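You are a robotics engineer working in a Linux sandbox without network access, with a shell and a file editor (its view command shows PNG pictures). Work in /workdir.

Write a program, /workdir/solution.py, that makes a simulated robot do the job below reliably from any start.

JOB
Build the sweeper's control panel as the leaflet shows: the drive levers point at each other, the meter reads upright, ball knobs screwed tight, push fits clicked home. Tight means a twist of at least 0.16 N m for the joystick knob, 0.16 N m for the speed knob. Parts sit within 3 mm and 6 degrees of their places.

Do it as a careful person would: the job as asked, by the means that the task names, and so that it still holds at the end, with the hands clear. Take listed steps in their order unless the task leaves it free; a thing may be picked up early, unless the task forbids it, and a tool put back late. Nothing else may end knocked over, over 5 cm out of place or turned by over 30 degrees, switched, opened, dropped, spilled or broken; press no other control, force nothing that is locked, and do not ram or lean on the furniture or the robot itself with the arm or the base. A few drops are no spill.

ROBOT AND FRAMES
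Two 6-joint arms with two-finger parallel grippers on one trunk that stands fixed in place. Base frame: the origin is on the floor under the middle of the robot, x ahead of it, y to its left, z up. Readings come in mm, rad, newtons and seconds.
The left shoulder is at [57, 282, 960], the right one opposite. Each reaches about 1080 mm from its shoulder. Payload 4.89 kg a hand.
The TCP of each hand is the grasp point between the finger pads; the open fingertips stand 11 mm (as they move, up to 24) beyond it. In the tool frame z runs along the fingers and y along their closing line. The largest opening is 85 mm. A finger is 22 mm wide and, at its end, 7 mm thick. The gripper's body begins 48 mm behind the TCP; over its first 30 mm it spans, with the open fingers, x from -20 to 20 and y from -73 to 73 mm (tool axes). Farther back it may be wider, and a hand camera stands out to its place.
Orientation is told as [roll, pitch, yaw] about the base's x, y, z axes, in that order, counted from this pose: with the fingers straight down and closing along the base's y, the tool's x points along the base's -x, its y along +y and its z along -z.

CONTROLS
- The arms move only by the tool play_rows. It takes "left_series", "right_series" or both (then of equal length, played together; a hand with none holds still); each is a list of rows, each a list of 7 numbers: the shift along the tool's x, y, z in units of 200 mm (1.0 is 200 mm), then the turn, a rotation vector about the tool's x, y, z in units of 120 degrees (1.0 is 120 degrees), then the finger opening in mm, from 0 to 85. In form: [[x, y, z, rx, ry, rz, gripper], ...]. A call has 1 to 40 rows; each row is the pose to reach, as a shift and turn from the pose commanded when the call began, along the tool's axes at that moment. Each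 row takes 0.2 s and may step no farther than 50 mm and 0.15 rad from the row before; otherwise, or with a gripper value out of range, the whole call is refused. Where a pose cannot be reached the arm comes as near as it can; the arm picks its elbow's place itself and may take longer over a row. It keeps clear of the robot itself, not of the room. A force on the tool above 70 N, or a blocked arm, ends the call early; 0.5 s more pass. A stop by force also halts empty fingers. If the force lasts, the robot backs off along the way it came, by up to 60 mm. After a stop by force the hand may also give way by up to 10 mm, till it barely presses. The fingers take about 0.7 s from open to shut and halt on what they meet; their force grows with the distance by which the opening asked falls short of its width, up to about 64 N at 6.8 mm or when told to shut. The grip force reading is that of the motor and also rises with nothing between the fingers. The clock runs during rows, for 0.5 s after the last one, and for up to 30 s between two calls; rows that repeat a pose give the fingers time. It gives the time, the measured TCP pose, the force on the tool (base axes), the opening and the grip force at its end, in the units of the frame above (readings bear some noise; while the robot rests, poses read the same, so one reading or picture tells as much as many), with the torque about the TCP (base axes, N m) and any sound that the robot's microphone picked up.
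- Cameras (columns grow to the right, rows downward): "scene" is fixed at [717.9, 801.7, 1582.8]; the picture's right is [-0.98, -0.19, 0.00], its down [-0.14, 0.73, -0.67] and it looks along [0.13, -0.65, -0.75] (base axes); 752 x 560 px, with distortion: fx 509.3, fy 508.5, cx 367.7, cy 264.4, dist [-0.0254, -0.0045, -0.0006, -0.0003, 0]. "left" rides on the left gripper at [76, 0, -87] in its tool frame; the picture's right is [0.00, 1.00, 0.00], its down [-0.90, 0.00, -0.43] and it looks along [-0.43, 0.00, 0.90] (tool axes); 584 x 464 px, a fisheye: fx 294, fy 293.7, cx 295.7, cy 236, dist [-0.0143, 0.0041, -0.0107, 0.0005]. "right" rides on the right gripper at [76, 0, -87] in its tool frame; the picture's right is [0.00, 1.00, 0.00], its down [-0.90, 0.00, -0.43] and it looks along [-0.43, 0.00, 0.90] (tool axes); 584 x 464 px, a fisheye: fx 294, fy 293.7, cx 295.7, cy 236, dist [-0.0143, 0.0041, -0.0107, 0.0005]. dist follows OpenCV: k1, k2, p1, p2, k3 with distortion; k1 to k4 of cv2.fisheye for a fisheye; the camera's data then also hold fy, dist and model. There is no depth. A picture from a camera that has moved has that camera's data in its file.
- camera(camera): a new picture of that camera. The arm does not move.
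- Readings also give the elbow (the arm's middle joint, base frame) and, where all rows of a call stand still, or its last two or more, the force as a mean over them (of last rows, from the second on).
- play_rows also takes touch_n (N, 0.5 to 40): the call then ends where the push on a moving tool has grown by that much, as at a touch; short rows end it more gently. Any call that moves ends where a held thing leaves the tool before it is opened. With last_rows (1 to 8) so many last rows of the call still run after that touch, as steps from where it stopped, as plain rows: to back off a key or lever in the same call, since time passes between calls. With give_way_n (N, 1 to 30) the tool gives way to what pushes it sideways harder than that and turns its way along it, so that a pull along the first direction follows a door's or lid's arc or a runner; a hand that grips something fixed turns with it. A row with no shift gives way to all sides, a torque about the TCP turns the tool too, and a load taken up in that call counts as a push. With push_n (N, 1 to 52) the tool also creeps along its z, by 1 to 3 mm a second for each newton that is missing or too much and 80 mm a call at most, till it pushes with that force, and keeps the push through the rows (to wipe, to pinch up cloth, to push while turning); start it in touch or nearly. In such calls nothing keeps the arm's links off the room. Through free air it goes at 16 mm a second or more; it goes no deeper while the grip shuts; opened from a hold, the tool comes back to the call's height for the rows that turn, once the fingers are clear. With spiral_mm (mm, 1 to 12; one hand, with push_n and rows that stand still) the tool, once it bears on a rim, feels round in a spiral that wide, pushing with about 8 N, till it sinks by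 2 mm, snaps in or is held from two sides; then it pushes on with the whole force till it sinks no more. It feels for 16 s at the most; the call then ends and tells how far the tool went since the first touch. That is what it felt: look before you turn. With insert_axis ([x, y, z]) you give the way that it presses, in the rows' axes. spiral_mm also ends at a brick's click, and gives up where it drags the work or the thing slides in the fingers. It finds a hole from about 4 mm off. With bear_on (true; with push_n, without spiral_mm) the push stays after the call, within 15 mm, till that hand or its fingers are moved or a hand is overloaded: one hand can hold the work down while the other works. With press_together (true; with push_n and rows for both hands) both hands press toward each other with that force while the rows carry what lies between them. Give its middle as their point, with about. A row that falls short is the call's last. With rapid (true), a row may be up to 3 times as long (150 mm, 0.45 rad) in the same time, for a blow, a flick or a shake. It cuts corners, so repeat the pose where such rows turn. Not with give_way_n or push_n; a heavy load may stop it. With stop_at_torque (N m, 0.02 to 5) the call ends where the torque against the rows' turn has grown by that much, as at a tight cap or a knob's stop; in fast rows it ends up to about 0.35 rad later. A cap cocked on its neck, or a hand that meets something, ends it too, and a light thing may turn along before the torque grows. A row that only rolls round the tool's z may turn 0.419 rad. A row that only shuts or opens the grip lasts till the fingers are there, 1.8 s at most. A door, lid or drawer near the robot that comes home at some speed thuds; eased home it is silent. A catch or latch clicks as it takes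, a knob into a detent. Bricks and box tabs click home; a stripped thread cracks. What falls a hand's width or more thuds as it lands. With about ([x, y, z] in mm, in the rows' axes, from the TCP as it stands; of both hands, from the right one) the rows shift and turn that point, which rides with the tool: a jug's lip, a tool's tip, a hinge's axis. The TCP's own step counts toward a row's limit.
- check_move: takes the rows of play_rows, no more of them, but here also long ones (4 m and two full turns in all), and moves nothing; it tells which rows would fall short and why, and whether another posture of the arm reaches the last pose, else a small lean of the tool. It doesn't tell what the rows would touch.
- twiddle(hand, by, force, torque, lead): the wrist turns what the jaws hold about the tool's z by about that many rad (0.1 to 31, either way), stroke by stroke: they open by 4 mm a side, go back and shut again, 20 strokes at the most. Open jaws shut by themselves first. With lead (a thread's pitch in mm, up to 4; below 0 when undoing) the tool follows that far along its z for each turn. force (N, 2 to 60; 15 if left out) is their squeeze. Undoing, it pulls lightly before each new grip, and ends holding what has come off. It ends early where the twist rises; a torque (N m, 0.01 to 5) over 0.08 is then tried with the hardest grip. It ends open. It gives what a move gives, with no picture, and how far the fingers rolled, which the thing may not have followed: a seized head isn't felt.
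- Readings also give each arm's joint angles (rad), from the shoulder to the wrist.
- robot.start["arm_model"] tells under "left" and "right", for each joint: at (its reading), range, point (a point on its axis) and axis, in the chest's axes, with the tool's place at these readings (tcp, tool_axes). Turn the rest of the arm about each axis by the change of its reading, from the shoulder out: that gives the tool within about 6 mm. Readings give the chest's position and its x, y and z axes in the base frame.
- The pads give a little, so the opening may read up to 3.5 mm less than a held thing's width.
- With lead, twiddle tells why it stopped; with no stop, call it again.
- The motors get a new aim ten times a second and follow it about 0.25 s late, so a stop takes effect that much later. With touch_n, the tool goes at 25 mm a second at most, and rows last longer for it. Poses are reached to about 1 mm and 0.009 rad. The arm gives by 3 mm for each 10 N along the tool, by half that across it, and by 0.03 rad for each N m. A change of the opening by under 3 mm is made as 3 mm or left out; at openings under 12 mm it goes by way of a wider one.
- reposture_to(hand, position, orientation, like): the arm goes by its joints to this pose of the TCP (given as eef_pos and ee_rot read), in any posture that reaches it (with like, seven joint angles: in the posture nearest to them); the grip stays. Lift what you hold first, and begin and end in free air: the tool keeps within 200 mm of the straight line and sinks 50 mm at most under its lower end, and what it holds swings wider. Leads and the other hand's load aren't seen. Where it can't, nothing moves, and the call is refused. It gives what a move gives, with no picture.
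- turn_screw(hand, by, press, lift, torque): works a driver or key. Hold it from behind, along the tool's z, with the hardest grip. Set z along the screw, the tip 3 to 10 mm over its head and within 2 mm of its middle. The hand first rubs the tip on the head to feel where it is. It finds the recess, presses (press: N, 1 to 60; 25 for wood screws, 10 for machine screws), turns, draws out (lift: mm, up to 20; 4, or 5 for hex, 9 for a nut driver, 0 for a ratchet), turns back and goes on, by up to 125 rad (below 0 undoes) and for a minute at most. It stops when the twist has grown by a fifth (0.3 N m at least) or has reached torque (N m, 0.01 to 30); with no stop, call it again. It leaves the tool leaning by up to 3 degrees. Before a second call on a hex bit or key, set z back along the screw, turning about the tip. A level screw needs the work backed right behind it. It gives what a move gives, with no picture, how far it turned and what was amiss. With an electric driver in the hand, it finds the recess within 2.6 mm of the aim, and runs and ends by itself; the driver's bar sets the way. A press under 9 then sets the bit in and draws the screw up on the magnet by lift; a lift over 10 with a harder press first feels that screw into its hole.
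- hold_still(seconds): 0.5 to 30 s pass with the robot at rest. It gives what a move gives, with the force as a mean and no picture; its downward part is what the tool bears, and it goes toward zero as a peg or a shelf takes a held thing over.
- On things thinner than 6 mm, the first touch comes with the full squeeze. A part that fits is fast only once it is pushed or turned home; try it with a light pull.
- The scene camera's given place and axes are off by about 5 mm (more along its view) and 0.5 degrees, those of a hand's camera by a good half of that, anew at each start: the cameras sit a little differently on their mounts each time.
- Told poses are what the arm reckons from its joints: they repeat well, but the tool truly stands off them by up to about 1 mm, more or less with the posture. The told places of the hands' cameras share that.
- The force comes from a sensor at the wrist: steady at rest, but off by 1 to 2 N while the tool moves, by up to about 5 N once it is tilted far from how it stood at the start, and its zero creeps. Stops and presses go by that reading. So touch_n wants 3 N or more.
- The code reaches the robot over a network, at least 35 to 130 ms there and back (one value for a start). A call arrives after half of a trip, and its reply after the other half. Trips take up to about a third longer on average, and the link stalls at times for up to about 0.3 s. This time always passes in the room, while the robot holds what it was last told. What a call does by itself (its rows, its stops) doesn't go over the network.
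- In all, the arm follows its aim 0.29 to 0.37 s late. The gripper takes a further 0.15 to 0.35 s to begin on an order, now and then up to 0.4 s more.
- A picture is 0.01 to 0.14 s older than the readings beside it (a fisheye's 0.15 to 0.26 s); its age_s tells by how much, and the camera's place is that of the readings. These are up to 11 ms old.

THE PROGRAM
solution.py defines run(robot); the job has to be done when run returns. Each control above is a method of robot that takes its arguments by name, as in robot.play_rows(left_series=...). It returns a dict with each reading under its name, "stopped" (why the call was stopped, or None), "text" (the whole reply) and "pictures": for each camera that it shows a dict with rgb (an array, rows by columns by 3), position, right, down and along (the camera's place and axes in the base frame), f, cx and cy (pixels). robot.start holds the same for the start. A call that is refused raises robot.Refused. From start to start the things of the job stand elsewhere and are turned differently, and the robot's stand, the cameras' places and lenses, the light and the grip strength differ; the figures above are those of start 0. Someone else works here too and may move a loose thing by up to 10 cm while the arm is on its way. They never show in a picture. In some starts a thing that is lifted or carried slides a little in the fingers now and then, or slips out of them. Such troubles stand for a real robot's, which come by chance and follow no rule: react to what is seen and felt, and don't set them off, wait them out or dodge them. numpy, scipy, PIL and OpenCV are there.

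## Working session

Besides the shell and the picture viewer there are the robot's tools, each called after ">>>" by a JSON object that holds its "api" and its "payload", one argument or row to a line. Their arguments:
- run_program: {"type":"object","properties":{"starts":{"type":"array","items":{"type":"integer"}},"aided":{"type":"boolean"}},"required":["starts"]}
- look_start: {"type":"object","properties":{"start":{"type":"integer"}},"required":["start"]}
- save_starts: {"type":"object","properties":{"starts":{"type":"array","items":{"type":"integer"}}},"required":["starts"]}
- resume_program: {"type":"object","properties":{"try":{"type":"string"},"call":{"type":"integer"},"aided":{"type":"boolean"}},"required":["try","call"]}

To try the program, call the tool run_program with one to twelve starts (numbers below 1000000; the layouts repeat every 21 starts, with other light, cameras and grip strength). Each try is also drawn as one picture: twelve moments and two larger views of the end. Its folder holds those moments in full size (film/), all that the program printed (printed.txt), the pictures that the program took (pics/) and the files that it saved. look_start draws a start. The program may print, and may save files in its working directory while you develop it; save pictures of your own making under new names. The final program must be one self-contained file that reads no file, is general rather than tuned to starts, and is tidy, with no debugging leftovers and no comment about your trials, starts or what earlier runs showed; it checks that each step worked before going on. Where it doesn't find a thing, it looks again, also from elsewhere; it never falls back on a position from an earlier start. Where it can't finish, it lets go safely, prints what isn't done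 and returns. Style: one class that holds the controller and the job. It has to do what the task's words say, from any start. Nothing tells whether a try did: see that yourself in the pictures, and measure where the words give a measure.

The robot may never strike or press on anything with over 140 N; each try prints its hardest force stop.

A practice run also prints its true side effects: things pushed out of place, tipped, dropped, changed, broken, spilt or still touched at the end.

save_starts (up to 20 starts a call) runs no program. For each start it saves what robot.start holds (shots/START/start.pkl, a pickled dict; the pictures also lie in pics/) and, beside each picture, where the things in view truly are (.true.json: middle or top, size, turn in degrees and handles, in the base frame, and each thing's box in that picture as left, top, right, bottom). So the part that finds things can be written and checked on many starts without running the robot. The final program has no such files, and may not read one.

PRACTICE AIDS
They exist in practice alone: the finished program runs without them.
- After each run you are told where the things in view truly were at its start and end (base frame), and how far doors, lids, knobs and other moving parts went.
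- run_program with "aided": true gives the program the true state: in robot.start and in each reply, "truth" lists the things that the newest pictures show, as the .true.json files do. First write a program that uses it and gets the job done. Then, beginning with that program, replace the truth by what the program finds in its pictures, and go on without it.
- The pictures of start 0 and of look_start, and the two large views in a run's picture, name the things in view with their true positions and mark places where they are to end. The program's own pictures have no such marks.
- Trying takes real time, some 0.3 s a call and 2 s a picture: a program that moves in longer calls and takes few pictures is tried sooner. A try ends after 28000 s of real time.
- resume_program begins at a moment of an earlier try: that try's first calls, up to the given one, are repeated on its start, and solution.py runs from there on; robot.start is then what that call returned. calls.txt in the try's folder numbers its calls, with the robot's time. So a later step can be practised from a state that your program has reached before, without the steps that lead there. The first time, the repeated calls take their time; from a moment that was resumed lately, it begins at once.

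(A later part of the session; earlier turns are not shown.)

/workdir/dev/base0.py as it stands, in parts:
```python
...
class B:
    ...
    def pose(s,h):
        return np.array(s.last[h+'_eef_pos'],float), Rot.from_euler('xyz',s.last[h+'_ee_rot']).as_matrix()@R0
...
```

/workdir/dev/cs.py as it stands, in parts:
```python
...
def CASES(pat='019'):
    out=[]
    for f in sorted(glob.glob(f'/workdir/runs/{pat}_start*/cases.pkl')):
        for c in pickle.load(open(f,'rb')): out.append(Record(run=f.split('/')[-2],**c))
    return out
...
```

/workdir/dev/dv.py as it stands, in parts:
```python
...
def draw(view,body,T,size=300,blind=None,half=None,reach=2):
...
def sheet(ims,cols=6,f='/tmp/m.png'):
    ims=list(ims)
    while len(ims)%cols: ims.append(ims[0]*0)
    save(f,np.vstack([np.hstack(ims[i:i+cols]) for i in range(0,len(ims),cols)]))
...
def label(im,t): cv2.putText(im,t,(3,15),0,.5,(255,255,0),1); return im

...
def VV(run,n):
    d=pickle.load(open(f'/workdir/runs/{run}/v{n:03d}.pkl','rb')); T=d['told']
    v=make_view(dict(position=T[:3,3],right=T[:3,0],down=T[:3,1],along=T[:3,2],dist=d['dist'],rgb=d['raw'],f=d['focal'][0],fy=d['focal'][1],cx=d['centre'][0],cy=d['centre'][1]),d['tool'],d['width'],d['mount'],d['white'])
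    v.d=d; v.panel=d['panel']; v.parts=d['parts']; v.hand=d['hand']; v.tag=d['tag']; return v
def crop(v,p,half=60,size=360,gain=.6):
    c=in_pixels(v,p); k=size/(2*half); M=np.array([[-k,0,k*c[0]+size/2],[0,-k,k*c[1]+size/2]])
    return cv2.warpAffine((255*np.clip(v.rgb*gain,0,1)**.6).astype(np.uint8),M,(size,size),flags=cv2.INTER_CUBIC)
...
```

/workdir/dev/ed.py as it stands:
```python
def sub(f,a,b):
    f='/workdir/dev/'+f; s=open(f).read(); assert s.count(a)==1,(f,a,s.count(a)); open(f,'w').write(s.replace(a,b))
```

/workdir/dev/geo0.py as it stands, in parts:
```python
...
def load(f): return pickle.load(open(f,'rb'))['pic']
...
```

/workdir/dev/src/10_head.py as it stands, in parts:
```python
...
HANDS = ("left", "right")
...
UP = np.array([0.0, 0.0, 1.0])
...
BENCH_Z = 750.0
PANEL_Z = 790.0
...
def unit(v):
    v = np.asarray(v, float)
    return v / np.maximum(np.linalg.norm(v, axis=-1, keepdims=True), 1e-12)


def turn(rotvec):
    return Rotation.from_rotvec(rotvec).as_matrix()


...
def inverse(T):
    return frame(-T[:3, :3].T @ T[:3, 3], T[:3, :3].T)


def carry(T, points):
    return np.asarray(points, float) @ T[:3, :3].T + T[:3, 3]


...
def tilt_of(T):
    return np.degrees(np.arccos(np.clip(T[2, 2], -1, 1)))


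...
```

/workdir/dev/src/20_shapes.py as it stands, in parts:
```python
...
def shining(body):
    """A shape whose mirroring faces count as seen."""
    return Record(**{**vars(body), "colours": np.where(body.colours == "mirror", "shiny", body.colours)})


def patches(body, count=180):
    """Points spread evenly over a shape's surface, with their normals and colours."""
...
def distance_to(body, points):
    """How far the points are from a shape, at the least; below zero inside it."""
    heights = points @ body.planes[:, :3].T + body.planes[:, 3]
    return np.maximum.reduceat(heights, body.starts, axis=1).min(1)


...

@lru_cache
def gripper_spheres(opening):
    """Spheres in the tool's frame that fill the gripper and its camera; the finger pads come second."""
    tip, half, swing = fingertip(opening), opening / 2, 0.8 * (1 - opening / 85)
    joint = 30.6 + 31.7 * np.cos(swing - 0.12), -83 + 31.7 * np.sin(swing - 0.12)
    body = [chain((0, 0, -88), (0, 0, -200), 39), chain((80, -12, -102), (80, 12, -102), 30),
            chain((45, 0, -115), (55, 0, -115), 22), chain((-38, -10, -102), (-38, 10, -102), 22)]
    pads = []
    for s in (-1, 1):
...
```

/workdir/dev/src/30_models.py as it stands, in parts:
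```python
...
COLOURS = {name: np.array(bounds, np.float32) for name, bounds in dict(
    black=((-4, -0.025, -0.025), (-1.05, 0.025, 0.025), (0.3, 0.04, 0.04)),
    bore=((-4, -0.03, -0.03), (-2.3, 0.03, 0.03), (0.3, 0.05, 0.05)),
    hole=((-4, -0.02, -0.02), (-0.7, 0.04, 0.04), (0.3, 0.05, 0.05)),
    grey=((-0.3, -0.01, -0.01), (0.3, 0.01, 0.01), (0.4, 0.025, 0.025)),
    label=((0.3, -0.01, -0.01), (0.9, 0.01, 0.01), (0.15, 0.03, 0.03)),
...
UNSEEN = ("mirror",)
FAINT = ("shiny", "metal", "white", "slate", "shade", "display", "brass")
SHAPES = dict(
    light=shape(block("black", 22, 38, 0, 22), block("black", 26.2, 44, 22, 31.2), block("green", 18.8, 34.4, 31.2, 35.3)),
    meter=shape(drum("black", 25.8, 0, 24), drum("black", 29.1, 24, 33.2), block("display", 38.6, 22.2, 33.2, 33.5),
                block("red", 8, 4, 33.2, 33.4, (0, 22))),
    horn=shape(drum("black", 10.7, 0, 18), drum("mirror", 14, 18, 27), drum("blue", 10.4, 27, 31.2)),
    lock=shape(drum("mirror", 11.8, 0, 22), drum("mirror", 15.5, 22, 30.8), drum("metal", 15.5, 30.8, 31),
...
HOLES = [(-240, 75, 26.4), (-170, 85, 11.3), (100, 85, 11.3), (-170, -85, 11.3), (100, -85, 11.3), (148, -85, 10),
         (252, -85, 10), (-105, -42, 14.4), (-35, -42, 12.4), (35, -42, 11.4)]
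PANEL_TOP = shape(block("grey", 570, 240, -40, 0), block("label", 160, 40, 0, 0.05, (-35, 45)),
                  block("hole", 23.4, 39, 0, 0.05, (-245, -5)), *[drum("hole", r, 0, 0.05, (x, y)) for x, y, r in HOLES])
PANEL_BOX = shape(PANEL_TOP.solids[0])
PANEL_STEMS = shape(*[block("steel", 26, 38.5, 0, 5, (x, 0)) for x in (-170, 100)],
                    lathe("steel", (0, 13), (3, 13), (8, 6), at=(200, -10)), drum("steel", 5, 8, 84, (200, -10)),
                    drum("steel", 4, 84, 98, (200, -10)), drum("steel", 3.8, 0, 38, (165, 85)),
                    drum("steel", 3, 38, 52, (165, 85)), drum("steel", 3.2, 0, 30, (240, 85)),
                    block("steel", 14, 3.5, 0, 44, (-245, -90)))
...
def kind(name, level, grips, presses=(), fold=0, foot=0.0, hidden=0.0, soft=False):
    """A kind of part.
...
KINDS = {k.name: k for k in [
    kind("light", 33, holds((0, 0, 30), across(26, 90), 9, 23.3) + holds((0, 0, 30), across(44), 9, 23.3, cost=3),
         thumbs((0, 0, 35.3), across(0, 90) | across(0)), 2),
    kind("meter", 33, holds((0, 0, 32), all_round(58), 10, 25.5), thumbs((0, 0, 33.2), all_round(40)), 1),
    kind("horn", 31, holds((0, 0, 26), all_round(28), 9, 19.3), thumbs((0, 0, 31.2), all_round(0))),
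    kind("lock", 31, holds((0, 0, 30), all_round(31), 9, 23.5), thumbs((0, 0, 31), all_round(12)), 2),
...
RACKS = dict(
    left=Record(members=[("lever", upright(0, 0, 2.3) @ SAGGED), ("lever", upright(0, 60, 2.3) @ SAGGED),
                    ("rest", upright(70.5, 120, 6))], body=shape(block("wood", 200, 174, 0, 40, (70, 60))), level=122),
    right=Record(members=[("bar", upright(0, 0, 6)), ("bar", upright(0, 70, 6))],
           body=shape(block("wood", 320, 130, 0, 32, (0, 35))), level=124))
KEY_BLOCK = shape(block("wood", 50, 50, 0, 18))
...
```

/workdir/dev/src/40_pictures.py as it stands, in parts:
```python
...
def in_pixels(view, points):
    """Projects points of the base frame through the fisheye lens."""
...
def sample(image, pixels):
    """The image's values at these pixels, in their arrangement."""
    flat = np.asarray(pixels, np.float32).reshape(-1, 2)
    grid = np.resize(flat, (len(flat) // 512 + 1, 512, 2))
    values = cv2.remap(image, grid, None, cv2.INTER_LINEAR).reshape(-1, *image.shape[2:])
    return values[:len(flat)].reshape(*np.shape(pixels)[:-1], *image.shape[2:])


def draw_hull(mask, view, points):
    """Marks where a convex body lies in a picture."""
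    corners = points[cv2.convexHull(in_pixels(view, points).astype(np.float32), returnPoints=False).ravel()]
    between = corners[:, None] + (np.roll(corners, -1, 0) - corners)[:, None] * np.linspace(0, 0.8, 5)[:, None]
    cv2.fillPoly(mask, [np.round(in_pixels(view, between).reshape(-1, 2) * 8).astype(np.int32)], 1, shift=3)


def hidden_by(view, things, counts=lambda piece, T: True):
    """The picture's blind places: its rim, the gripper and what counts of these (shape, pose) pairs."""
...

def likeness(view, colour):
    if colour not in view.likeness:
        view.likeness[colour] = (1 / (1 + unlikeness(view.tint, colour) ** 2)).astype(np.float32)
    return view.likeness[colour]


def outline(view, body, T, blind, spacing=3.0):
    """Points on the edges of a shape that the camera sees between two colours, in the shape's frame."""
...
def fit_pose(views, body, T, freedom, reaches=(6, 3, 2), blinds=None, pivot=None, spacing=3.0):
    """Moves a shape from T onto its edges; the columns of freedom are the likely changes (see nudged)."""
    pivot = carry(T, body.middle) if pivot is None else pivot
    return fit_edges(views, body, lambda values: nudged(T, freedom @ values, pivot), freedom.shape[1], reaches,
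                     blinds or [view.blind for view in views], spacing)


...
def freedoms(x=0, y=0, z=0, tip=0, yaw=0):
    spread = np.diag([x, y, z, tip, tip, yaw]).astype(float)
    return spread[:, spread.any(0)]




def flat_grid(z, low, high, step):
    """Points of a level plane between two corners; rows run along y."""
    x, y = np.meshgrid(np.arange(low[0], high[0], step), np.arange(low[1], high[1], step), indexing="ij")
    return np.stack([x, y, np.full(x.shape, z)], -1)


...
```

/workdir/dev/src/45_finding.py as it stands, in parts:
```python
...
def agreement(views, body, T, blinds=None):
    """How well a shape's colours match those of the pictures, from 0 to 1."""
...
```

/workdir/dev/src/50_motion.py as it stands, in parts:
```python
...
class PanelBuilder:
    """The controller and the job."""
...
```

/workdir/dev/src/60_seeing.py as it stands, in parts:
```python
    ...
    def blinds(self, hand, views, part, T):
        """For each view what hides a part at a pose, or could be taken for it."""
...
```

```bash
cd /workdir/dev; cat h_dev.py h_exp3.py h_exp7.py build.py cs.py t33.py mock.py dv.py; cat lg.sh sv.py
```

```text
import pickle, traceback, time
np.set_printoptions(precision=1,suppress=True,linewidth=200)
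def show(T): return np.r_[T[:3,3],np.degrees(yaw_of(T)),tilt_of(T)].round(1)
def rel(A,B):
    D=inverse(A)@B; return np.r_[D[:3,3],np.degrees(rotvec_of(D))].round(1)
LOG=open('log.txt','w')
def log(*a):
    import re
    LOG.write(re.sub(r' +',' ',' '.join(map(str,a))).replace('[ ','[').replace('. ',' ').replace('.]',']')+'\n'); LOG.flush()
class Dev(PanelBuilder):
    tag=''; n=0; calls=0; loud=False; fits=[]; goal=None; marks=[]
    def mark(self,m): self.marks.append(m)
    def look(self,hand):
        cam=self.robot.camera; got={}
        class R:
            def camera(_,camera): got.update(cam(camera=camera)); return got
        real,self.robot=self.robot,R()
        try: v=super().look(hand)
        finally: self.robot=real
        self.n+=1; self.calls+=1; v.n=self.n; v.truth=self.truth=got.get('truth')
        pickle.dump(dict(truth=v.truth,hand=hand,tag=self.tag,raw=v.raw,told=v.told,dist=v.dist,focal=v.focal,centre=v.centre,tool=v.tool,width=self.width(hand),mount=self.mount[hand],white=self.white[hand],panel=self.panel[hand],
            fixtures={k:T for k,(_,T) in self.fixtures.items()},call=self.calls,parts=[(p.kind.name,self.pose_now(p),p.state) for p in self.parts]),open(f'v{self.n:03d}.pkl','wb'))
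        return v
    def note(self,what,name,f,T0,more=''):
        log(f' {what} v{self.n} d={rel(T0,f.pose)} n{f.seen} s {f.support:.2f}',f'a {f.agreement:.2f}' if hasattr(f,'agreement') else '',more)
        self.fits.append((what,name,self.n,f.pose,T0)); pickle.dump(self.fits,open('fits.pkl','wb'))
    def measure(self,hand,part,views,*a,**k):
        f=super().measure(hand,part,views,*a,**k); self.note('measure',part.kind.name,f,part.pose); return f
    def inspect(self,hand,part,goal):
        f=super().inspect(hand,part,goal); self.note('after',part.kind.name,f,goal); return f
    def measure_in_hand(self,hand,view):
        T=view.tool@self.held[hand].in_hand; f=super().measure_in_hand(hand,view)
        self.note('inhand',self.held[hand].kind.name,f,T,f'w {self.width(hand)} tilt {180-tilt_of(view.tool):.0f}'+(' SLID' if getattr(self,'both',[f])[0] is not f else '')+str([round(float(q.support),2) for q in self.both])); return f
    def measure_panel(self,hand,view,near):
        f=super().measure_panel(hand,view,near); P=self.panel[hand]; d=carry(inverse(P),carry(f.pose@inverse(P),near))-carry(inverse(P),near)
        if np.abs(d).max()>1.2 or f.support<0.6: log(f' panel d={d} yaw {rel(P,f.pose)[5]} n{f.seen} s {f.support:.2f}')
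        return f
    def insert(self,hand,goal,step):
        self.goal=goal; return super().insert(hand,goal,step)
    def push(self,hand,*a):
        self.peak=0; r=super().push(hand,*a); self.mark(f'p{self.peak:.0f}'); log(' push',a,round(self.peak)); return r
    def press_on(self,part):
        self.mark('T'); log(' thumb'); return super().press_on(part)
    drop=None
    def follow(self,hand,path,opening=None,rest=1):
        if self.drop is not None and self.held[hand] is not None:
            rows,last=[],self.tool(hand)
            for T in path: rows+=self.line(last,T,25.0); last=T
            k=int(self.drop*len(rows)); self.drop=None; first=max(k-2,0)
            if first: super().follow(hand,rows[:first],rest=0)
            self.open_from=k-first; self.mark('forced'); rows=rows[first:k+4]
            self.play(hand,self.line(self.tool(hand),rows[0],48.0)+rows[1:]+rows[-1:]*2)
        super().follow(hand,path,opening,rest)
    open_from=None
    def call(self,control,**a):
        if self.open_from is not None:
            h='left' if 'left_series' in a else 'right'; self.opening[h]=min(85,self.width(h)+16+10*self.held[h].kind.soft)
            for row in a[h+'_series'][self.open_from:]: row[6]=self.opening[h]
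            self.open_from=None
        r=super().call(control,**a); self.calls+=1
        extra=[l.split('; the commanded')[0].replace('the force on the tool changed by as much as was asked','touch').replace('it sank and bears again, or is held from two sides','sank').replace(' hand)',')').replace('tool went since the first touch','went').replace('stopped in row','row') for l in r['text'].splitlines() if not l.startswith(('left_','right_','chest','time')) and 'joints allow' not in l and 'stops so far' not in l]
        h=a.get('hand') or ('left' if 'left_series' in a else 'right'); opts=' '.join(f'{k[:5]}={v:.3g}' for k,v in a.items() if np.isscalar(v) and k!='hand')
        self.peak=max(getattr(self,'peak',0),self.force(h)[2])
        if 'spiral_mm' in a: self.mark('sp')
        for key,m in (('snap','!'),('thud','THUD'),('limit','70N'),('left the tool','DROP'),('crack','CRACK')):
            if key in ' '.join(extra): self.mark(m)
        if extra or self.loud:
            where=rel(self.goal,self.pose_now(self.held[h])) if self.held[h] and self.goal is not None else self.tool(h)[:3,3]
            log(f' [{self.calls} {r["time"]:.0f}s] {control[:4]} {opts} {where} F {self.force(h)} w {self.width(h)} g {r[h+"_grip_force"]}',' | '.join(extra))
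        return r
def run(robot):
    b=Dev(robot); out=[]
    b.survey()
    for h in HANDS: log(h,show(b.panel[h]),b.mount[h])
    if b.missing(): out.append('MISSING '+str([k.name for k in b.missing()]))
    for st in LEAFLET:
        b.tag=st.name; b.marks=[]; log('==',st.name,b.calls,round(b.state['time']))
        for attempt in range(3):
            b.goal=None
            try:
                if not b.fit_part(st): b.mark('NOTFAST')
                break
            except (Trouble,robot.Refused) as e:
                log(' TROUBLE',e); b.mark(f'<{e}>')
                if 'not to be found' in str(e): break
                try: b.clear_up()
                except (Trouble,robot.Refused) as e: log(' TROUBLE2',e); b.mark(f'<<{e}>>')
        out.append(st.kind.name+':'+''.join(b.marks))
    for h in HANDS:
        b.take_turn(h); b.tag='end'; P=b.panel[h]; x,y=carry(P,(-SIDE[h]*230,-10,0))[:2]; b.look_from(h,x-30,y*SIDE[h],1000); b.park(h)
    log('##',' '.join(out)); print(' '.join(out))
TN={'light':'light switch','meter':'battery meter','horn':'horn button','lock':'key switch','outlet':'power outlet','key':'ignition key','cover':'outlet cover','boot':'joystick boot','seal':'lever seal','speed':'speed knob','joystick':'joystick knob','brake':'brake handle','broom':'broom knob','lever':'drive lever','rest':'hand rest','bar':'grab bar'}
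def run(robot):
    b=Dev(robot); out=[]; seed=int(abs(sum(robot.start['right_eef_pos']))*10); rng=np.random.default_rng(seed); cases=[]
    b.survey()
    for st in LEAFLET:
        name=st.kind.name; b.tag=st.name; b.marks=[]; b.goal=None
        p=0.9 if name in('speed','joystick','lock') else 0.6 if st.kind.hidden>20 else 0.45
        if rng.random()>p: continue
        log('==',st.name,b.calls,round(b.state['time']))
        try:
            part=b.part_for(st); plan=b.pick_up(part,st); h=plan.hand; b.drop=rng.random()**1.3
            b.aim(h,plan.goal,st); b.put_back(h)
        except (Trouble,robot.Refused) as e:
            log(' TROUBLE',e); b.drop=None
            if part.state!='dropped': out.append(f'{name}:<{e}>'); continue
            b.parts=[q for q in b.parts if q is not part]; where=carry(part.pose,part.kind.body.middle); where[2]=780
            try:
                b.withdraw(h,15); h=b.hands_for(part)[0]; vs=b.look_round(h,where)
                tr=[t for v in vs for t in v.truth or [] if t['name']==TN[name] and not any(q.kind is part.kind and np.hypot(*(carry(q.pose,q.kind.body.middle)-t['centre'])[:2])<14 for q in b.parts) and not any(np.hypot(*np.subtract(c['truth']['centre'],t['centre'])[:2])<3 for c in cases if c['truth'])]
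                t=tr[0] if tr else None; more=[]
                if t:
                    c=np.array(t['centre'],float); lo,hi=t['foot_top_z']; s=t['size']
                    if name in('speed','joystick'): more=b.look_round(h,c,count=4,leans=(40,50),distances=(170,200))
                    elif np.hypot(*(c-where)[:2])>70: more=b.look_round(h,c)
                    b.fixtures[st.name]=shape(block('wood',max(s[:2]) if hi-lo>40 else s[0],s[1],lo,hi)),upright(*c[:2],0,np.radians(t['yaw']))
                cases.append(dict(name=name,views=[v.n for v in vs],more=[v.n for v in more],last=part.pose,truth=t)); pickle.dump(cases,open('cases.pkl','wb'))
                out.append(name+(f'{np.hypot(*(c-where)[:2]):.0f}' if t else '?'))
            except (Trouble,robot.Refused) as e: out.append(f'{name}:<<{e}>>')
    print(' '.join(out))
import sys,glob
src=''.join(open(f).read() for f in sorted(glob.glob('/workdir/dev/src/*.py')))
for a in sys.argv[1:]: src+='\n\n'+open('/workdir/dev/'+a).read()
open('/workdir/solution.py','w').write(src)
compile(src,'solution.py','exec')
from dv import *
def CASES(pat='019'):
    out=[]
    for f in sorted(glob.glob(f'/workdir/runs/{pat}_start*/cases.pkl')):
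        for c in pickle.load(open(f,'rb')): out.append(Record(run=f.split('/')[-2],**c))
    return out
if __name__=='__main__':
    ims=[]
    for i,c in enumerate(CASES()):
        if c.name in('speed','joystick'):
            v=VV(c.run,c.views[1]); g=flat_grid(775,c.last[:2,3]-240,c.last[:2,3]+240,2.)[::-1,::-1]
            px=in_pixels(v,g); ims.append(label(np.ascontiguousarray((255*np.clip(sample(v.rgb,px)*.6,0,1)**.7).astype(np.uint8)[:240,:240]),f'{i} {c.name} z{c.last[2,3]:.0f}'))
    sheet(ims,6)
    print([(i,c.name) for i,c in enumerate(CASES())])
from cs import *
from dv import _st
import multiprocessing as mp
def builder(v):
    b=PanelBuilder(Record(start=_st)); b.panel[v.hand]=v.panel
    b.fixtures={k:(RACKS[k].body if k in RACKS else KEY_BLOCK,T) for k,T in v.d['fixtures'].items() if k in RACKS or k=='key'}
    b.parts=[Record(kind=KINDS[k],pose=T,state=s) for k,T,s in v.parts if s not in('held','dropped','lost')]; return b
def do(i):
    c=C[i]; vs=[VV(c.run,n) for n in (c.more[:3] or c.views)]; b=builder(vs[0]); part=Record(kind=KINDS[c.name]); body=shining(part.kind.body)
    at=np.array(c.truth['centre'],float) if c.truth and c.more else carry(c.last,body.middle); t=time.time()
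    X=frame((*at[:2],800))@frame(-body.middle); half=100 if c.more and body.high[2]<60 else 200
    Ts=search(vs,b.blinds(vs[0].hand,vs,part,X),body,at[:2]-half,at[:2]+half); t1=time.time()-t; res=[]
    for k,T in enumerate(Ts):
        bl=b.blinds(vs[0].hand,vs,part,T); f=fit_pose(vs,body,T,freedoms(3,3,3,8,8),(6,4,3,2),bl); f.a=agreement(vs,body,f.pose,bl); f.k=k; f.bl=bl; res.append(f)
    res.sort(key=lambda f:-f.support*f.a*min(1,f.seen/60)); f=res[0]; m=carry(f.pose,body.middle)
    txt=f'{i} {c.name} err {np.linalg.norm(m-c.truth["centre"]) if c.truth else -1:.0f} z{m[2]:.0f} tilt {tilt_of(f.pose):.0f} k{f.k} s{f.support:.2f} a{f.a:.2f} n{f.seen} next {res[1].support*res[1].a if len(res)>1 else 0:.2f} t{t1:.0f}/{time.time()-t:.0f}'
    j=int(np.argmax([len(outline(v,body,f.pose,q).points) for v,q in zip(vs,f.bl)]))
    return txt,label(draw(vs[j],body,f.pose,144,f.bl[j]),str(i))
C=CASES()
if __name__=='__main__':
    ids=list(map(int,sys.argv[1:])) or range(len(C)); cv2.setNumThreads(1)
    with mp.Pool(2) as P: R=P.map(do,ids,1)
    print('\n'.join(r[0] for r in R)); sheet([r[1] for r in R],10)
import sys,os,pickle,time
os.makedirs('/tmp/mock',exist_ok=True); os.chdir('/tmp/mock'); sys.path.insert(0,'/workdir/dev')
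exec(open('/workdir/solution.py').read())
import dv
TR=pickle.load(open('/workdir/dev/truth21.pkl','rb'))
class Fake:
    class Refused(Exception): pass
    def __init__(s):
        s.start=dict(dv._st); s.st={k:v for k,v in s.start.items() if k not in('pictures','arm_model')}; s.st['text']=''; s.b=None; s.plan=None
    def camera(s,camera):
        p=dict(dv._st['pictures'][camera]); T=s.b.tool(camera)@dv.MOUNT
        p.update(position=T[:3,3],right=T[:3,0],down=T[:3,1],along=T[:3,2]); return dict(pictures={camera:p})
    def twiddle(s,**a): return dict(s.st,stopped='the twist at the wrist rose to the torque asked for',text='')
    def play_rows(s,**a):
        h='left' if 'left_series' in a else 'right'; rows=np.array(a[h+'_series']); b=s.b; stopped=None; text=''
        assert len(rows)<=40; prev=np.eye(4); T0=b.tool(h)
        for r in rows:
            S=frame(r[:3]*200,turn(r[3:6]*np.radians(120))); d,an=gap(prev,S); assert d<=50 and an<=8.59,(d,an); prev=S
        T=T0@S; part=b.held[h]; s.st['time']+=0.2*len(rows)+.6
        if part is not None and b.goal is not None and 'touch_n' in a:
            z=(T@part.in_hand)[2,3]-b.goal[2,3]-s.step().rest
            if z<0: T=shifted(T,-UP*z); stopped='touch'
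        if part is not None and len(rows)==4 and part.kind.name not in('outlet','bar'): text='heard: snap'
        s.st[h+'_eef_pos']=T[:3,3]; s.st[h+'_ee_rot']=Rotation.from_matrix(T[:3,:3]@FINGERS_DOWN).as_euler('xyz')
        w=rows[-1,6]; g=0
        if part is not None and w<part.hold.width+5: w,g=part.hold.width,30
        elif part is not None: pass
        elif s.plan is not None and w<s.plan.hold.width-1 and not b.goal is not None: w,g=s.plan.hold.width,30
        s.st[h+'_gripper_width']=w; s.st[h+'_grip_force']=g
        return dict(s.st,stopped=stopped,text=text)
    def step(s): return [q for q in LEAFLET if q.name==s.b.tag][0]
class Mock(Dev):
    def __init__(b,robot): super().__init__(robot); robot.b=b
    def survey(b):
        T=TR[N]; p=[t for t in T if t['name']=='control panel'][0]; P=upright(*p['centre'][:2],790,np.radians(p['yaw'])); b.panel={h:P for h in HANDS}
        for t in T:
            if t['name'] in dv.NAMES:
                k,X=dv.true_pose(t)
                b.parts.append(Record(kind=KINDS[k],pose=X if KINDS[k].fold else upright(*X[:3,3]),state='loose'))
        for i,k in enumerate(b.missing()): b.parts.append(Record(kind=k,pose=upright(650+75*i,-640,750,-1.3),state='loose'))
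        for h,k in zip(HANDS,('lever','bar')):
            X=min([q.pose for q in b.parts if q.kind.name==k],key=lambda X:X[0,3]); b.fixtures[h]=RACKS[h].body,upright(*X[:2,3],750,yaw_of(X))
        K=[q.pose for q in b.parts if q.kind.name=='key'][0]; b.fixtures['key']=KEY_BLOCK,upright(*K[:2,3],750,yaw_of(K))
    def choose_hold(b,*a,**k): b.robot.plan=super().choose_hold(*a,**k); return b.robot.plan
    def measure(b,hand,part,views):
        f=super().measure(hand,part,views); f.pose=part.pose; f.support=.9; return f
    def measure_in_hand(b,hand,view):
        f=super().measure_in_hand(hand,view); f.pose=b.pose_now(b.held[hand]); return f
    def inspect(b,hand,part,goal):
        f=super().inspect(hand,part,goal); f.pose=goal; f.support=.9; return f
    def measure_panel(b,hand,view,near):
        f=super().measure_panel(hand,view,near); f.pose=b.panel[hand]; f.support=.9; return f
Dev=Mock
for N in map(int,sys.argv[1:]):
    t=time.time(); r=Fake(); run(r); print(N,'sim',round(r.st['time']),'cpu',round(time.time()-t),flush=True)
import sys,pickle,glob,time; sys.path.insert(0,'/workdir')
exec(''.join(open(f).read() for f in sorted(glob.glob('/workdir/dev/src/*.py'))))
from geo0 import save,load,loadpng,rays
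np.set_printoptions(precision=2,suppress=True,linewidth=200)
BA=np.array([[-0.24,0.14,1.26,-0.16,0.06,-0.46],[-0.9,-0.19,1.73,0.35,-0.01,-0.34]])
_st=pickle.load(open('/workdir/shots/0/start.pkl','rb'))
def told(p): return frame(p['position'],np.column_stack([p['right'],p['down'],p['along']]))
MOUNT=inverse(PanelBuilder(Record(start=_st)).tool('left'))@told(_st['pictures']['left'])
def V0(n,run='005_start0',w=85):
    f=glob.glob(f'/workdir/runs/{run}/{n:03d}_*.pkl')[0]; p=load(f); r='right' in f
    return make_view(p,told(p)@inverse(MOUNT),w,BA[int(r)],np.array([150,145,143.]) if r else np.array([125,120,118.]))
def draw(view,body,T,size=300,blind=None,half=None,reach=2):
    c=in_pixels(view,carry(T,body.middle)); px=in_pixels(view,carry(T,body.points))
    h=half or max(np.abs(px-c).max()*1.15,15); k=size/(2*h)
    M=np.array([[-k,0,k*c[0]+size/2],[0,-k,k*c[1]+size/2]])
    im=cv2.warpAffine((255*np.clip(view.rgb*.6,0,1)**.6).astype(np.uint8),M,(size,size),flags=cv2.INTER_CUBIC)
    e=outline(view,body,T,view.blind if blind is None else blind)
    if len(e.points):
        t,n,ok=find_edges(view,e,T,reach)
        for q,o in zip(in_pixels(view,carry(T,e.points)),ok): cv2.circle(im,tuple(np.round((M@[*q,1])*4).astype(int)),4,(0,255,0) if o else (255,0,255),-1,shift=2)
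    return im
def sheet(ims,cols=6,f='/tmp/m.png'):
    ims=list(ims)
    while len(ims)%cols: ims.append(ims[0]*0)
    save(f,np.vstack([np.hstack(ims[i:i+cols]) for i in range(0,len(ims),cols)]))
def show(T): return np.r_[T[:3,3],np.degrees(yaw_of(T)),tilt_of(T)].round(2)
def label(im,t): cv2.putText(im,t,(3,15),0,.5,(255,255,0),1); return im

def sidev(v,T,x0,x1,z0,z1,k=4,step=10,gain=1.0):
    u,z=np.meshgrid(np.arange(x0,x1,1/k),np.arange(z1,z0,-1/k))
    im=(255*np.clip(sample(v.rgb,in_pixels(v,carry(T,np.stack([u,0*u,z],-1))))*gain,0,1)**.5).astype(np.uint8)
    im=np.ascontiguousarray(im)
    for a in range(int(np.ceil(x0/step))*step,int(x1),step):
        for b in range(int(np.ceil(z0/step))*step,int(z1),step):
            cv2.drawMarker(im,(int((a-x0)*k),int((z1-b)*k)),(255,0,0) if a%50==0 and b%50==0 else (0,255,255),0,5 if a%50==0 and b%50==0 else 2)
    return im

_D={}
def D8(n):
    if n not in _D:
        d=pickle.load(open(f'/workdir/runs/008_start{n}/data.pkl','rb')); c=pickle.load(open('/workdir/dev/cal008.pkl','rb'))[n]
        vs=[make_view(v['pic'],v['tool'],85,c[v['hand']][0],c[v['hand']][1]) for v in d['views']]
        tr={}
        for v in d['views']:
            for t in v['truth']: tr[(t['name'],round(t['centre'][0]/8),round(t['centre'][1]/8))]=t
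        T=[]
        for t in tr.values():
            if not any(o['name']==t['name'] and np.hypot(*np.subtract(o['centre'],t['centre'])[:2])<10 for o in T): T.append(t)
        _D[n]=Record(views=vs,truth=T,panel={h:c[h][2] for h in HANDS},start=d['start'])
    return _D[n]
NAMES={'light switch':'light','battery meter':'meter','horn button':'horn','key switch':'lock','power outlet':'outlet','ignition key':'key','outlet cover':'cover','joystick boot':'boot','lever seal':'seal','speed knob':'speed','joystick knob':'joystick','brake handle':'brake','broom knob':'broom','drive lever':'lever','hand rest':'rest','grab bar':'bar'}
def true_pose(t):
    k=NAMES.get(t['name']); T=upright(*t['centre'][:2],t['foot_top_z'][0],np.radians(t['yaw']))
    if k=='lever': T=T@frame((-60,0,0.3),turn([0,np.radians(2),0]))
    return k,T
def refine_shape(make,p0,obs,iters=5,names=None,sig=3.0):
    """obs: list of [views,T,freedom,blinds]"""
    p=np.array(p0,float)
    for it in range(iters):
        body=make(*p); alts=[make(*(p+d)) for d in np.eye(len(p))*0.3]
        H=np.eye(len(p))/sig**2; g=(p-np.array(p0))/sig**2; sup=[]
        for o in obs:
            vs,T,fr,bl=o
            f=fit_pose(vs,body,T,fr,(4,2) if it else (8,4,2),bl); o[1]=T=f.pose; sup.append(f.support)
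            if f.support<0.3: continue
            Js,Jp,E=[],[],[]
            for v,b in zip(vs,bl or [v.blind for v in vs]):
                e=outline(v,body,T,b,1.5)
                if len(e.points)<5: continue
                tg,nm,ok=find_edges(v,e,T,3); at=in_pixels(v,carry(T,e.points))
                err=((at-tg)*nm).sum(1); J=np.zeros((len(at),len(p)))
                for j,a in enumerate(alts):
                    e2=outline(v,a,T,b,0.5)
                    if len(e2.points)==0: continue
                    a2,_,n2=edge_normals(v,e2,T); dd=np.linalg.norm(at[:,None]-a2[None],axis=2)+3*(1-nm@n2.T)+9*(e.colour[:,None]!=e2.colour[None]); i=dd.argmin(1)
                    ok&=dd.min(1)<1.8; J[:,j]=((a2[i]-at)*n2[i]).sum(1)/0.3
                piv=carry(T,body.middle)
                Q=np.column_stack([((in_pixels(v,carry(nudged(T,c*0.01,piv),e.points))-at)*nm).sum(1)*100 for c in fr.T])
                Js.append(J[ok]);Jp.append(Q[ok]);E.append(err[ok])
            if not Js: continue
            J,Q,E=np.vstack(Js),np.vstack(Jp),np.concatenate(E); w=0.2/(1+(E/1.2)**2)**2
            A=np.linalg.inv(Q.T@(Q*w[:,None])+np.eye(Q.shape[1])); B=J.T@(Q*w[:,None])
            H+=J.T@(J*w[:,None])-B@A@B.T; g+=J.T@(w*E)-B@A@(Q.T@(w*E))
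        p=p-np.clip(np.linalg.solve(H,g),-3,3)
    print('  support',np.round(np.percentile(sup,[10,50]),2),len(sup),'p',p.round(1).tolist(),'sd',np.sqrt(np.diag(np.linalg.inv(H))).round(1).tolist(),flush=True)
    return p

def top(v,T,c,z,half=30,k=5,gain=.6,step=10):
    u,w=np.meshgrid(np.arange(-half,half,1/k),np.arange(half,-half,-1/k))
    im=np.ascontiguousarray((255*np.clip(sample(v.rgb,in_pixels(v,carry(T,np.stack([u+c[0],w+c[1],0*u+z],-1))))*gain,0,1)**.8).astype(np.uint8))
    for a in range(-half,half,step):
        for b in range(-half,half,step): cv2.drawMarker(im,(int((a+half)*k),int((half-b)*k)),(255,0,0) if a==b==0 else (0,255,255),0,3)
    return im

def VV(run,n):
    d=pickle.load(open(f'/workdir/runs/{run}/v{n:03d}.pkl','rb')); T=d['told']
    v=make_view(dict(position=T[:3,3],right=T[:3,0],down=T[:3,1],along=T[:3,2],dist=d['dist'],rgb=d['raw'],f=d['focal'][0],fy=d['focal'][1],cx=d['centre'][0],cy=d['centre'][1]),d['tool'],d['width'],d['mount'],d['white'])
    v.d=d; v.panel=d['panel']; v.parts=d['parts']; v.hand=d['hand']; v.tag=d['tag']; return v
def crop(v,p,half=60,size=360,gain=.6):
    c=in_pixels(v,p); k=size/(2*half); M=np.array([[-k,0,k*c[0]+size/2],[0,-k,k*c[1]+size/2]])
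    return cv2.warpAffine((255*np.clip(v.rgb*gain,0,1)**.6).astype(np.uint8),M,(size,size),flags=cv2.INTER_CUBIC)
def FITS(run): return pickle.load(open(f'/workdir/runs/{run}/fits.pkl','rb'))
#!/bin/bash
# lg.sh run 'step name'
awk -v s="== $2" 'index($0,"== ")==1{p=(index($0,s)==1)} p' /workdir/runs/$1/log.txt | sed -e 's/row [0-9]* (\(left\|right\)): //; s/the \(left\|right\) went/went/' | cut -c1-${3:-170}
from dv import *
# sv.py run:n[:0] ... draws the fit (and the prior) of each view
ims=[]
size=int(sys.argv[1])
for a in sys.argv[2:]:
    run,n=a.split(':')[:2]; n=int(n); v=VV(run,n)
    for what,name,m,T,T0 in FITS(run):
        if m==n:
            for X in ((T0,T) if a.count(':')==1 else (T,)): ims.append(label(draw(v,SHAPES[name],X,size),f'{run[-2:]} v{n} {what} {"prior" if X is T0 else "fit"}'))
sheet(ims,1440//size)
```

```bash
cd /workdir/dev; cat > t34.py <<'E'
from cs import *
C=CASES(); ims=[]
for i in map(int,sys.argv[1:]):
    c=C[i]; at=np.array(c.truth['centre'],float) if c.truth else np.r_[c.last[:2,3],780]
    for n in (c.more[:2] or c.views[:2]):
        v=VV(c.run,n); ims.append(label(crop(v,at,36 if c.truth else 120,120),f'{i}{c.name[:5]}'))
sheet(ims,12)
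E
python t34.py 1 14 21 30 39 45 7 22 29 32 42 46 24 33 47 6 11 25 31 26 34 35; python - <<'E'
from cs import *
for i,c in enumerate(CASES()):
    t=c.truth; m=carry(c.last,SHAPES[c.name].middle)
    print(i,c.name,'h%.0f'%m[2],'-' if not t else 'd%.0f z%.0f'%(np.hypot(*(t['centre']-m)[:2]),t['centre'][2]),end=' | ')
E
```

```text
0 horn h818 d45 z804 | 1 lock h817 d7 z799 | 2 seal h835 d139 z755 | 3 speed h887 - | 4 lever h912 d25 z802 | 5 lever h911 d75 z815 | 6 bar h860 d85 z787 | 7 horn h817 d2 z790 | 8 lock h857 d95 z766 | 9 outlet h856 d54 z766 | 10 speed h887 - | 11 joystick h937 d75 z766 | 12 lever h915 d42 z783 | 13 horn h838 d107 z764 | 14 lock h837 d56 z766 | 15 seal h834 d10 z755 | 16 seal h834 d78 z795 | 17 speed h764 - | 18 brake h864 - | 19 bar h971 d3 z787 | 20 horn h837 d60 z806 | 21 lock h858 d80 z764 | 22 outlet h817 d5 z798 | 23 seal h834 d5 z755 | 24 speed h887 - | 25 joystick h856 - | 26 broom h843 - | 27 lever h921 d65 z782 | 28 bar h986 d99 z784 | 29 light h840 d33 z768 | 30 lock h818 d8 z799 | 31 cover h910 d120 z803 | 32 seal h857 d18 z755 | 33 speed h868 - | 34 joystick h856 - | 35 brake h883 - | 36 bar h887 d64 z778 | 37 bar h957 d151 z774 | 38 horn h837 d194 z766 | 39 lock h837 d47 z764 | 40 seal h874 d86 z795 | 41 speed h764 - | 42 joystick h936 - | 43 bar h927 d58 z787 | 44 light h840 d78 z763 | 45 lock h817 d5 z799 | 46 seal h834 - | 47 speed h888 - | 48 joystick h904 - | 49 lever h911 d40 z792 | 
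```

View /tmp/m.png

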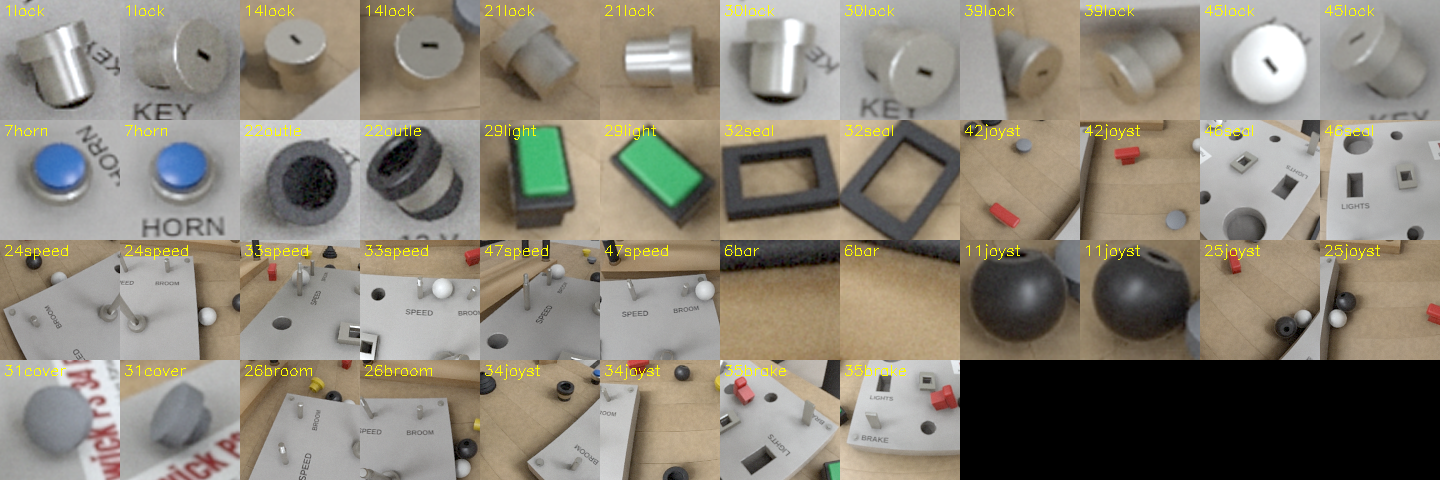

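```bash
cd /workdir/dev; cat > src/47_searching.py <<'E'


def standing_out(view):
    """For each pixel how much it differs from the ground round about, from 0 to 1."""
    scale = np.array([40, 400, 400], np.float32)
    ground = (cv2.medianBlur(np.clip(view.tint * scale + 128, 0, 255).astype(np.uint8), 101) - 127.5) / scale
    return 1 - np.exp(-(((view.tint - ground) / (0.22, 0.022, 0.022)) ** 2).sum(-1))


def evidence(view, blind, colours, boxes):
    """For each colour a map of how much each pixel speaks for it or against it; then the same under the boxes' tops."""
    odd, lid = standing_out(view) if set(colours) & set(FAINT) else 1, np.zeros_like(blind)
    for body, T in boxes:
        draw_hull(lid, view, carry(T, body.points[body.points[:, 2] == body.high[2]]))
    maps = [(likeness(view, colour) * (odd if colour in FAINT else 1) - 0.35) * (1 - blind) for colour in colours]
    maps = [cv2.GaussianBlur(one.astype(np.float32), (0, 0), 1.5) for one in maps]
    return maps + [one * (1 - lid) for one in maps]


def relief(boxes, holes):
    """A function that tells the height of the bench and of the boxes on it under points."""
    heights = np.full((2000, 1600), BENCH_Z, np.float32)
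    for body, T in boxes:
        corners = carry(T, body.points)
        cv2.fillConvexPoly(heights, cv2.convexHull(np.int32(corners[:, :2] + (0, 1000))), corners[:, 2].max())
    for x, y, radius in holes:
        cv2.circle(heights, (round(x), round(y) + 1000), round(radius + 2), BENCH_Z, -1)
    return lambda points: sample(heights, np.round(points[..., :2]) + (0, 1000))


def search(views, blinds, body, boxes, ground, low, high, count=6):
    """The likeliest poses of a shape that lies in any way between two corners.

    Random poses are bettered by random changes, each on its own, and the worst are given up as this goes on.
    """
    skin, chance, size = patches(body), np.random.default_rng(0), (body.high - body.low).max()
    colours, layer = np.unique(skin.colours, return_inverse=True)
    maps = [evidence(view, blind, colours, boxes) for view, blind in zip(views, blinds)]
    stacks, (height, width) = [np.vstack(some) for some in maps], blinds[0].shape

    def rate(R, p, every=1):
        points, total = skin.points[::every] @ R.transpose(0, 2, 1) + p[:, None], 0
        first_row = (layer[::every] + len(colours) * (points[..., 2] < PANEL_Z - 9)) * height
        for view, stack in zip(views, stacks):
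            facing = unit(((view.pose[:3, 3] - p)[:, None] @ R)[:, 0] - body.middle) @ skin.normals[::every].T
            pixels = in_pixels(view, points).clip(0, (width - 1, height - 1))
            pixels[..., 1] += first_row
            total = total + (sample(stack, pixels) * facing.clip(0)).mean(1)
        over = points[..., 2] - ground(points)
        return total - (over.min(1) - 3).clip(0) / (5 * size) - (-over - 2).clip(0, 10).mean(1) / 12

    def anywhere(number):
        return body.samples[chance.integers(len(body.samples), size=number), :, None]

    level = flat_grid(0, low, high, 4.0).reshape(-1, 3)
    rises = np.arange(4, min(size, 110), 6)
    grid = np.vstack([level + UP * (ground(level)[:, None] + rise) for rise in rises])
    merit = sum(sample(np.max(some[:len(colours)], axis=0), in_pixels(view, grid)) for view, some in zip(views, maps))
    weight = np.exp((merit - merit.max()) / 0.15 - rises.repeat(len(level)) / 40)
    R = Rotation.from_quat(chance.normal(size=(8000, 4))).as_matrix()
    p = grid[chance.choice(len(grid), len(R), p=weight / weight.sum())] - (R @ anywhere(len(R)))[..., 0]
    keep, tries = np.argsort(-rate(R, p, 3))[:120], 24
    R, p = R[keep], p[keep]
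    for stride, left in zip(np.geomspace(1, 0.12, 26), np.geomspace(120, 40, 26).astype(int)):
        number = len(R) * tries
        reach = stride * chance.lognormal(0, 0.8, (number, 1)) * (np.arange(number) % tries > 0)[:, None]
        spin = chance.normal(size=(number, 3)) * (chance.random((number, 3)) < 0.5) * reach * 0.45
        shift = chance.normal(size=(number, 3)) * (chance.random((number, 3)) < 0.4) * reach * 7
        R, p, pivot = R.repeat(tries, 0), p.repeat(tries, 0), anywhere(number)
        turned = R @ turn(spin)
        R, p = turned, p + (R @ (pivot + shift[..., None]) - turned @ pivot)[..., 0]
        score = rate(R, p, 1 + (stride > 0.4)).reshape(-1, tries)
        keep = (score.argmax(1) + tries * np.arange(len(score)))[np.argsort(-score.max(1))[:left]]
        R, p = R[keep], p[keep]
    found = []
    for T in map(frame, p, R):
        if len(found) < count and all(unlike(body, T, other) for other in found):
            found.append(T)
    return found, rate


def unlike(body, A, B):
    """Whether two poses of a shape differ in more than a turn that leaves it as it looks."""
    return (distance_to(body, carry(inverse(A) @ B, body.skin)).max() > 3.5
            or (A[:3, 2] @ B[:3, 2] < 0.5 and len(set(body.colours)) > 2))
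E
python - <<'E'
from ed import sub
sub('src/40_pictures.py','''def likeness(view, colour):''','''@lru_cache
def alike(one, other):
    """Whether one colour could be taken for the other."""
    (low, high, slack), (least, most, _) = (COLOURS["shiny" if name in UNSEEN else name] for name in (one, other))
    return np.linalg.norm(np.maximum(low - most, least - high).clip(0) / slack) < 0.5


def likeness(view, colour):''')
E
cat ed.py
cat > t33.py <<'E'
from cs import *
from dv import _st
import multiprocessing as mp
def builder(v):
    b=PanelBuilder(Record(start=_st)); b.panel[v.hand]=v.panel
    b.fixtures={k:(RACKS[k].body if k in RACKS else KEY_BLOCK,T) for k,T in v.d['fixtures'].items() if k in RACKS or k=='key'}
    b.parts=[Record(kind=KINDS[k],pose=T,state=s) for k,T,s in v.parts if s not in('held','dropped','lost')]; return b
def do(i):
    c=C[i]; vs=[VV(c.run,n) for n in (c.more[:3] or c.views)]; b=builder(vs[0]); part=Record(kind=KINDS[c.name]); body=shining(part.kind.body)
    at=np.array(c.truth['centre'],float) if c.truth and c.more else carry(c.last,body.middle); t=time.time(); h=vs[0].hand
    half=100 if c.more and body.high[2]<60 else 200
    for j in range(i):
        if C[j].run==c.run and j in DONE: b.parts.append(Record(kind=KINDS[C[j].name],pose=DONE[j],state='loose'))
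    P=b.panel[h]; boxes=[(PANEL_BOX,P),*[b.fixtures[k] for k in HANDS]]; ground=relief(boxes,[(*carry(P,(x,y,0))[:2],r) for x,y,r in HOLES])
    things=[(PANEL_STEMS,P),(PANEL_TOP,P),*[(q.kind.body,q.pose) for q in b.parts]]
    bl=[hidden_by(v,things,lambda p,T:p.colour!='grey' and (p.colour not in('hole','label') or any(alike(q,p.colour) for q in body.colours[:-1]))) for v in vs]
    Ts,rate=search(vs,bl,body,boxes,ground,at[:2]-half,at[:2]+half); t1=time.time()-t; res=[]
    for k,T in enumerate(Ts):
        bl=b.blinds(h,vs,part,T); f=fit_pose(vs,body,T,freedoms(3,3,3,8,8),(6,4,3,2),bl); f.a=agreement(vs,body,f.pose,bl); f.k=k; f.bl=bl; f.r=rate(f.pose[None,:3,:3],f.pose[None,:3,3])[0]; res.append(f)
        f.m=f.support*max(f.r,0.01)**.5*min(1,f.seen/40)
    res.sort(key=lambda f:-f.m); f=res[0]; m=carry(f.pose,body.middle)
    txt=f'{i} {c.name} e{np.linalg.norm(m-c.truth["centre"]) if c.truth else -1:.0f} z{m[2]:.0f} t{tilt_of(f.pose):.0f} k{f.k} s{f.support:.2f} r{f.r:.2f} m{f.m:.2f}/{res[1].m if len(res)>1 else 0:.2f}'
    j=int(np.argmax([len(outline(v,body,f.pose,q).points) for v,q in zip(vs,f.bl)]))
    return txt,label(draw(vs[j],body,f.pose,120,f.bl[j]),str(i)),f.pose,f.m
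C=CASES(); DONE=pickle.load(open('done.pkl','rb')) if glob.glob('done.pkl') else {}
if __name__=='__main__':
    ids=list(map(int,sys.argv[1:])) or range(len(C)); cv2.setNumThreads(1)
    with mp.Pool(2) as P: R=P.map(do,ids,1)
    DONE.update({i:r[2] for i,r in zip(ids,R) if r[3]>0.25}); pickle.dump(DONE,open('done.pkl','wb'))
    print(' | '.join(r[0] for r in R)); sheet([r[1] for r in R],10)
E
export OMP_NUM_THREADS=1 OPENBLAS_NUM_THREADS=1; time python t33.py >/dev/null; python t33.py
```

```text
def sub(f,a,b):
    f='/workdir/dev/'+f; s=open(f).read(); assert s.count(a)==1,(f,a,s.count(a)); open(f,'w').write(s.replace(a,b))
0 horn e2 z805 t77 k0 s0.57 r0.30 m0.31/0.00 | 1 lock e145 z791 t101 k3 s0.25 r0.34 m0.14/0.13 | 2 seal e2 z755 t180 k0 s0.89 r0.41 m0.57/0.00 | 3 speed e-1 z798 t114 k0 s0.22 r0.26 m0.11/0.00 | 4 lever e4 z802 t92 k4 s0.68 r0.39 m0.42/0.42 | 5 lever e3 z813 t42 k1 s0.69 r0.24 m0.34/0.34 | 6 bar e3 z787 t91 k0 s0.76 r0.24 m0.37/0.24 | 7 horn e178 z766 t160 k0 s0.22 r0.16 m0.09/0.07 | 8 lock e8 z774 t169 k2 s0.57 r0.35 m0.34/0.30 | 9 outlet e1 z767 t82 k0 s0.67 r0.31 m0.37/0.25 | 10 speed e-1 z765 t98 k0 s0.86 r0.32 m0.48/0.00 | 11 joystick e121 z769 t22 k0 s0.38 r0.51 m0.27/0.00 | 12 lever e3 z783 t89 k3 s0.75 r0.34 m0.44/0.44 | 13 horn e1 z764 t72 k0 s0.71 r0.35 m0.42/0.00 | 14 lock e8 z774 t135 k1 s0.34 r0.38 m0.21/0.20 | 15 seal e1 z756 t180 k0 s0.88 r0.36 m0.52/0.00 | 16 seal e2 z796 t180 k0 s0.93 r0.45 m0.62/0.00 | 17 speed e-1 z762 t95 k0 s0.87 r0.34 m0.51/0.00 | 18 brake e-1 z799 t90 k0 s0.80 r0.49 m0.56/0.55 | 19 bar e2 z787 t90 k0 s0.82 r0.32 m0.46/0.44 | 20 horn e2 z806 t2 k0 s0.60 r0.31 m0.33/0.00 | 21 lock e4 z764 t113 k5 s0.38 r0.33 m0.22/0.22 | 22 outlet e1 z798 t40 k1 s0.78 r0.14 m0.29/0.28 | 23 seal e1 z756 t180 k1 s0.92 r0.33 m0.53/0.52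 | 24 speed e-1 z765 t83 k0 s0.94 r0.21 m0.43/0.00 | 25 joystick e-1 z769 t69 k0 s0.81 r0.30 m0.44/0.00 | 26 broom e-1 z764 t80 k4 s0.65 r0.46 m0.44/0.38 | 27 lever e3 z782 t90 k0 s0.80 r0.33 m0.46/0.46 | 28 bar e22 z787 t118 k0 s0.40 r0.15 m0.16/0.09 | 29 light e2 z768 t1 k1 s0.63 r0.18 m0.27/0.26 | 30 lock e179 z803 t94 k1 s0.12 r0.34 m0.07/0.06 | 31 cover e1 z803 t53 k2 s0.76 r0.43 m0.50/0.31 | 32 seal e2 z756 t180 k0 s0.91 r0.32 m0.51/0.50 | 33 speed e-1 z800 t130 k1 s0.15 r0.24 m0.07/0.06 | 34 joystick e-1 z768 t24 k0 s0.53 r0.35 m0.31/0.18 | 35 brake e-1 z809 t61 k4 s0.74 r0.38 m0.46/0.34 | 36 bar e2 z778 t79 k0 s0.70 r0.32 m0.39/0.39 | 37 bar e3 z774 t103 k1 s0.84 r0.33 m0.48/0.45 | 38 horn e1 z765 t2 k0 s0.51 r0.24 m0.25/0.00 | 39 lock e3 z764 t108 k2 s0.34 r0.30 m0.19/0.18 | 40 seal e1 z796 t180 k0 s0.90 r0.39 m0.56/0.00 | 41 speed e-1 z763 t60 k0 s0.92 r0.35 m0.54/0.21 | 42 joystick e-1 z767 t33 k0 s0.94 r0.22 m0.44/0.00 | 43 bar e2 z786 t90 k0 s0.73 r0.25 m0.37/0.23 | 44 light e1 z763 t79 k0 s0.59 r0.19 m0.26/0.00 | 45 lock e173 z805 t72 k0 s0.20 r0.35 m0.12/0.10 | 46 seal e-1 z755 t179 k0 s0.72 r0.33 m0.41/0.39 | 47 speed e-1 z803 t103 k0 s0.78 r0.22 m0.36/0.00 | 48 joystick e-1 z765 t110 k0 s0.85 r0.23 m0.40/0.40 | 49 lever e2 z792 t69 k1 s0.73 r0.32 m0.41/0.41
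real	1m5.991s
user	1m50.662s
sys	0m16.313s
```

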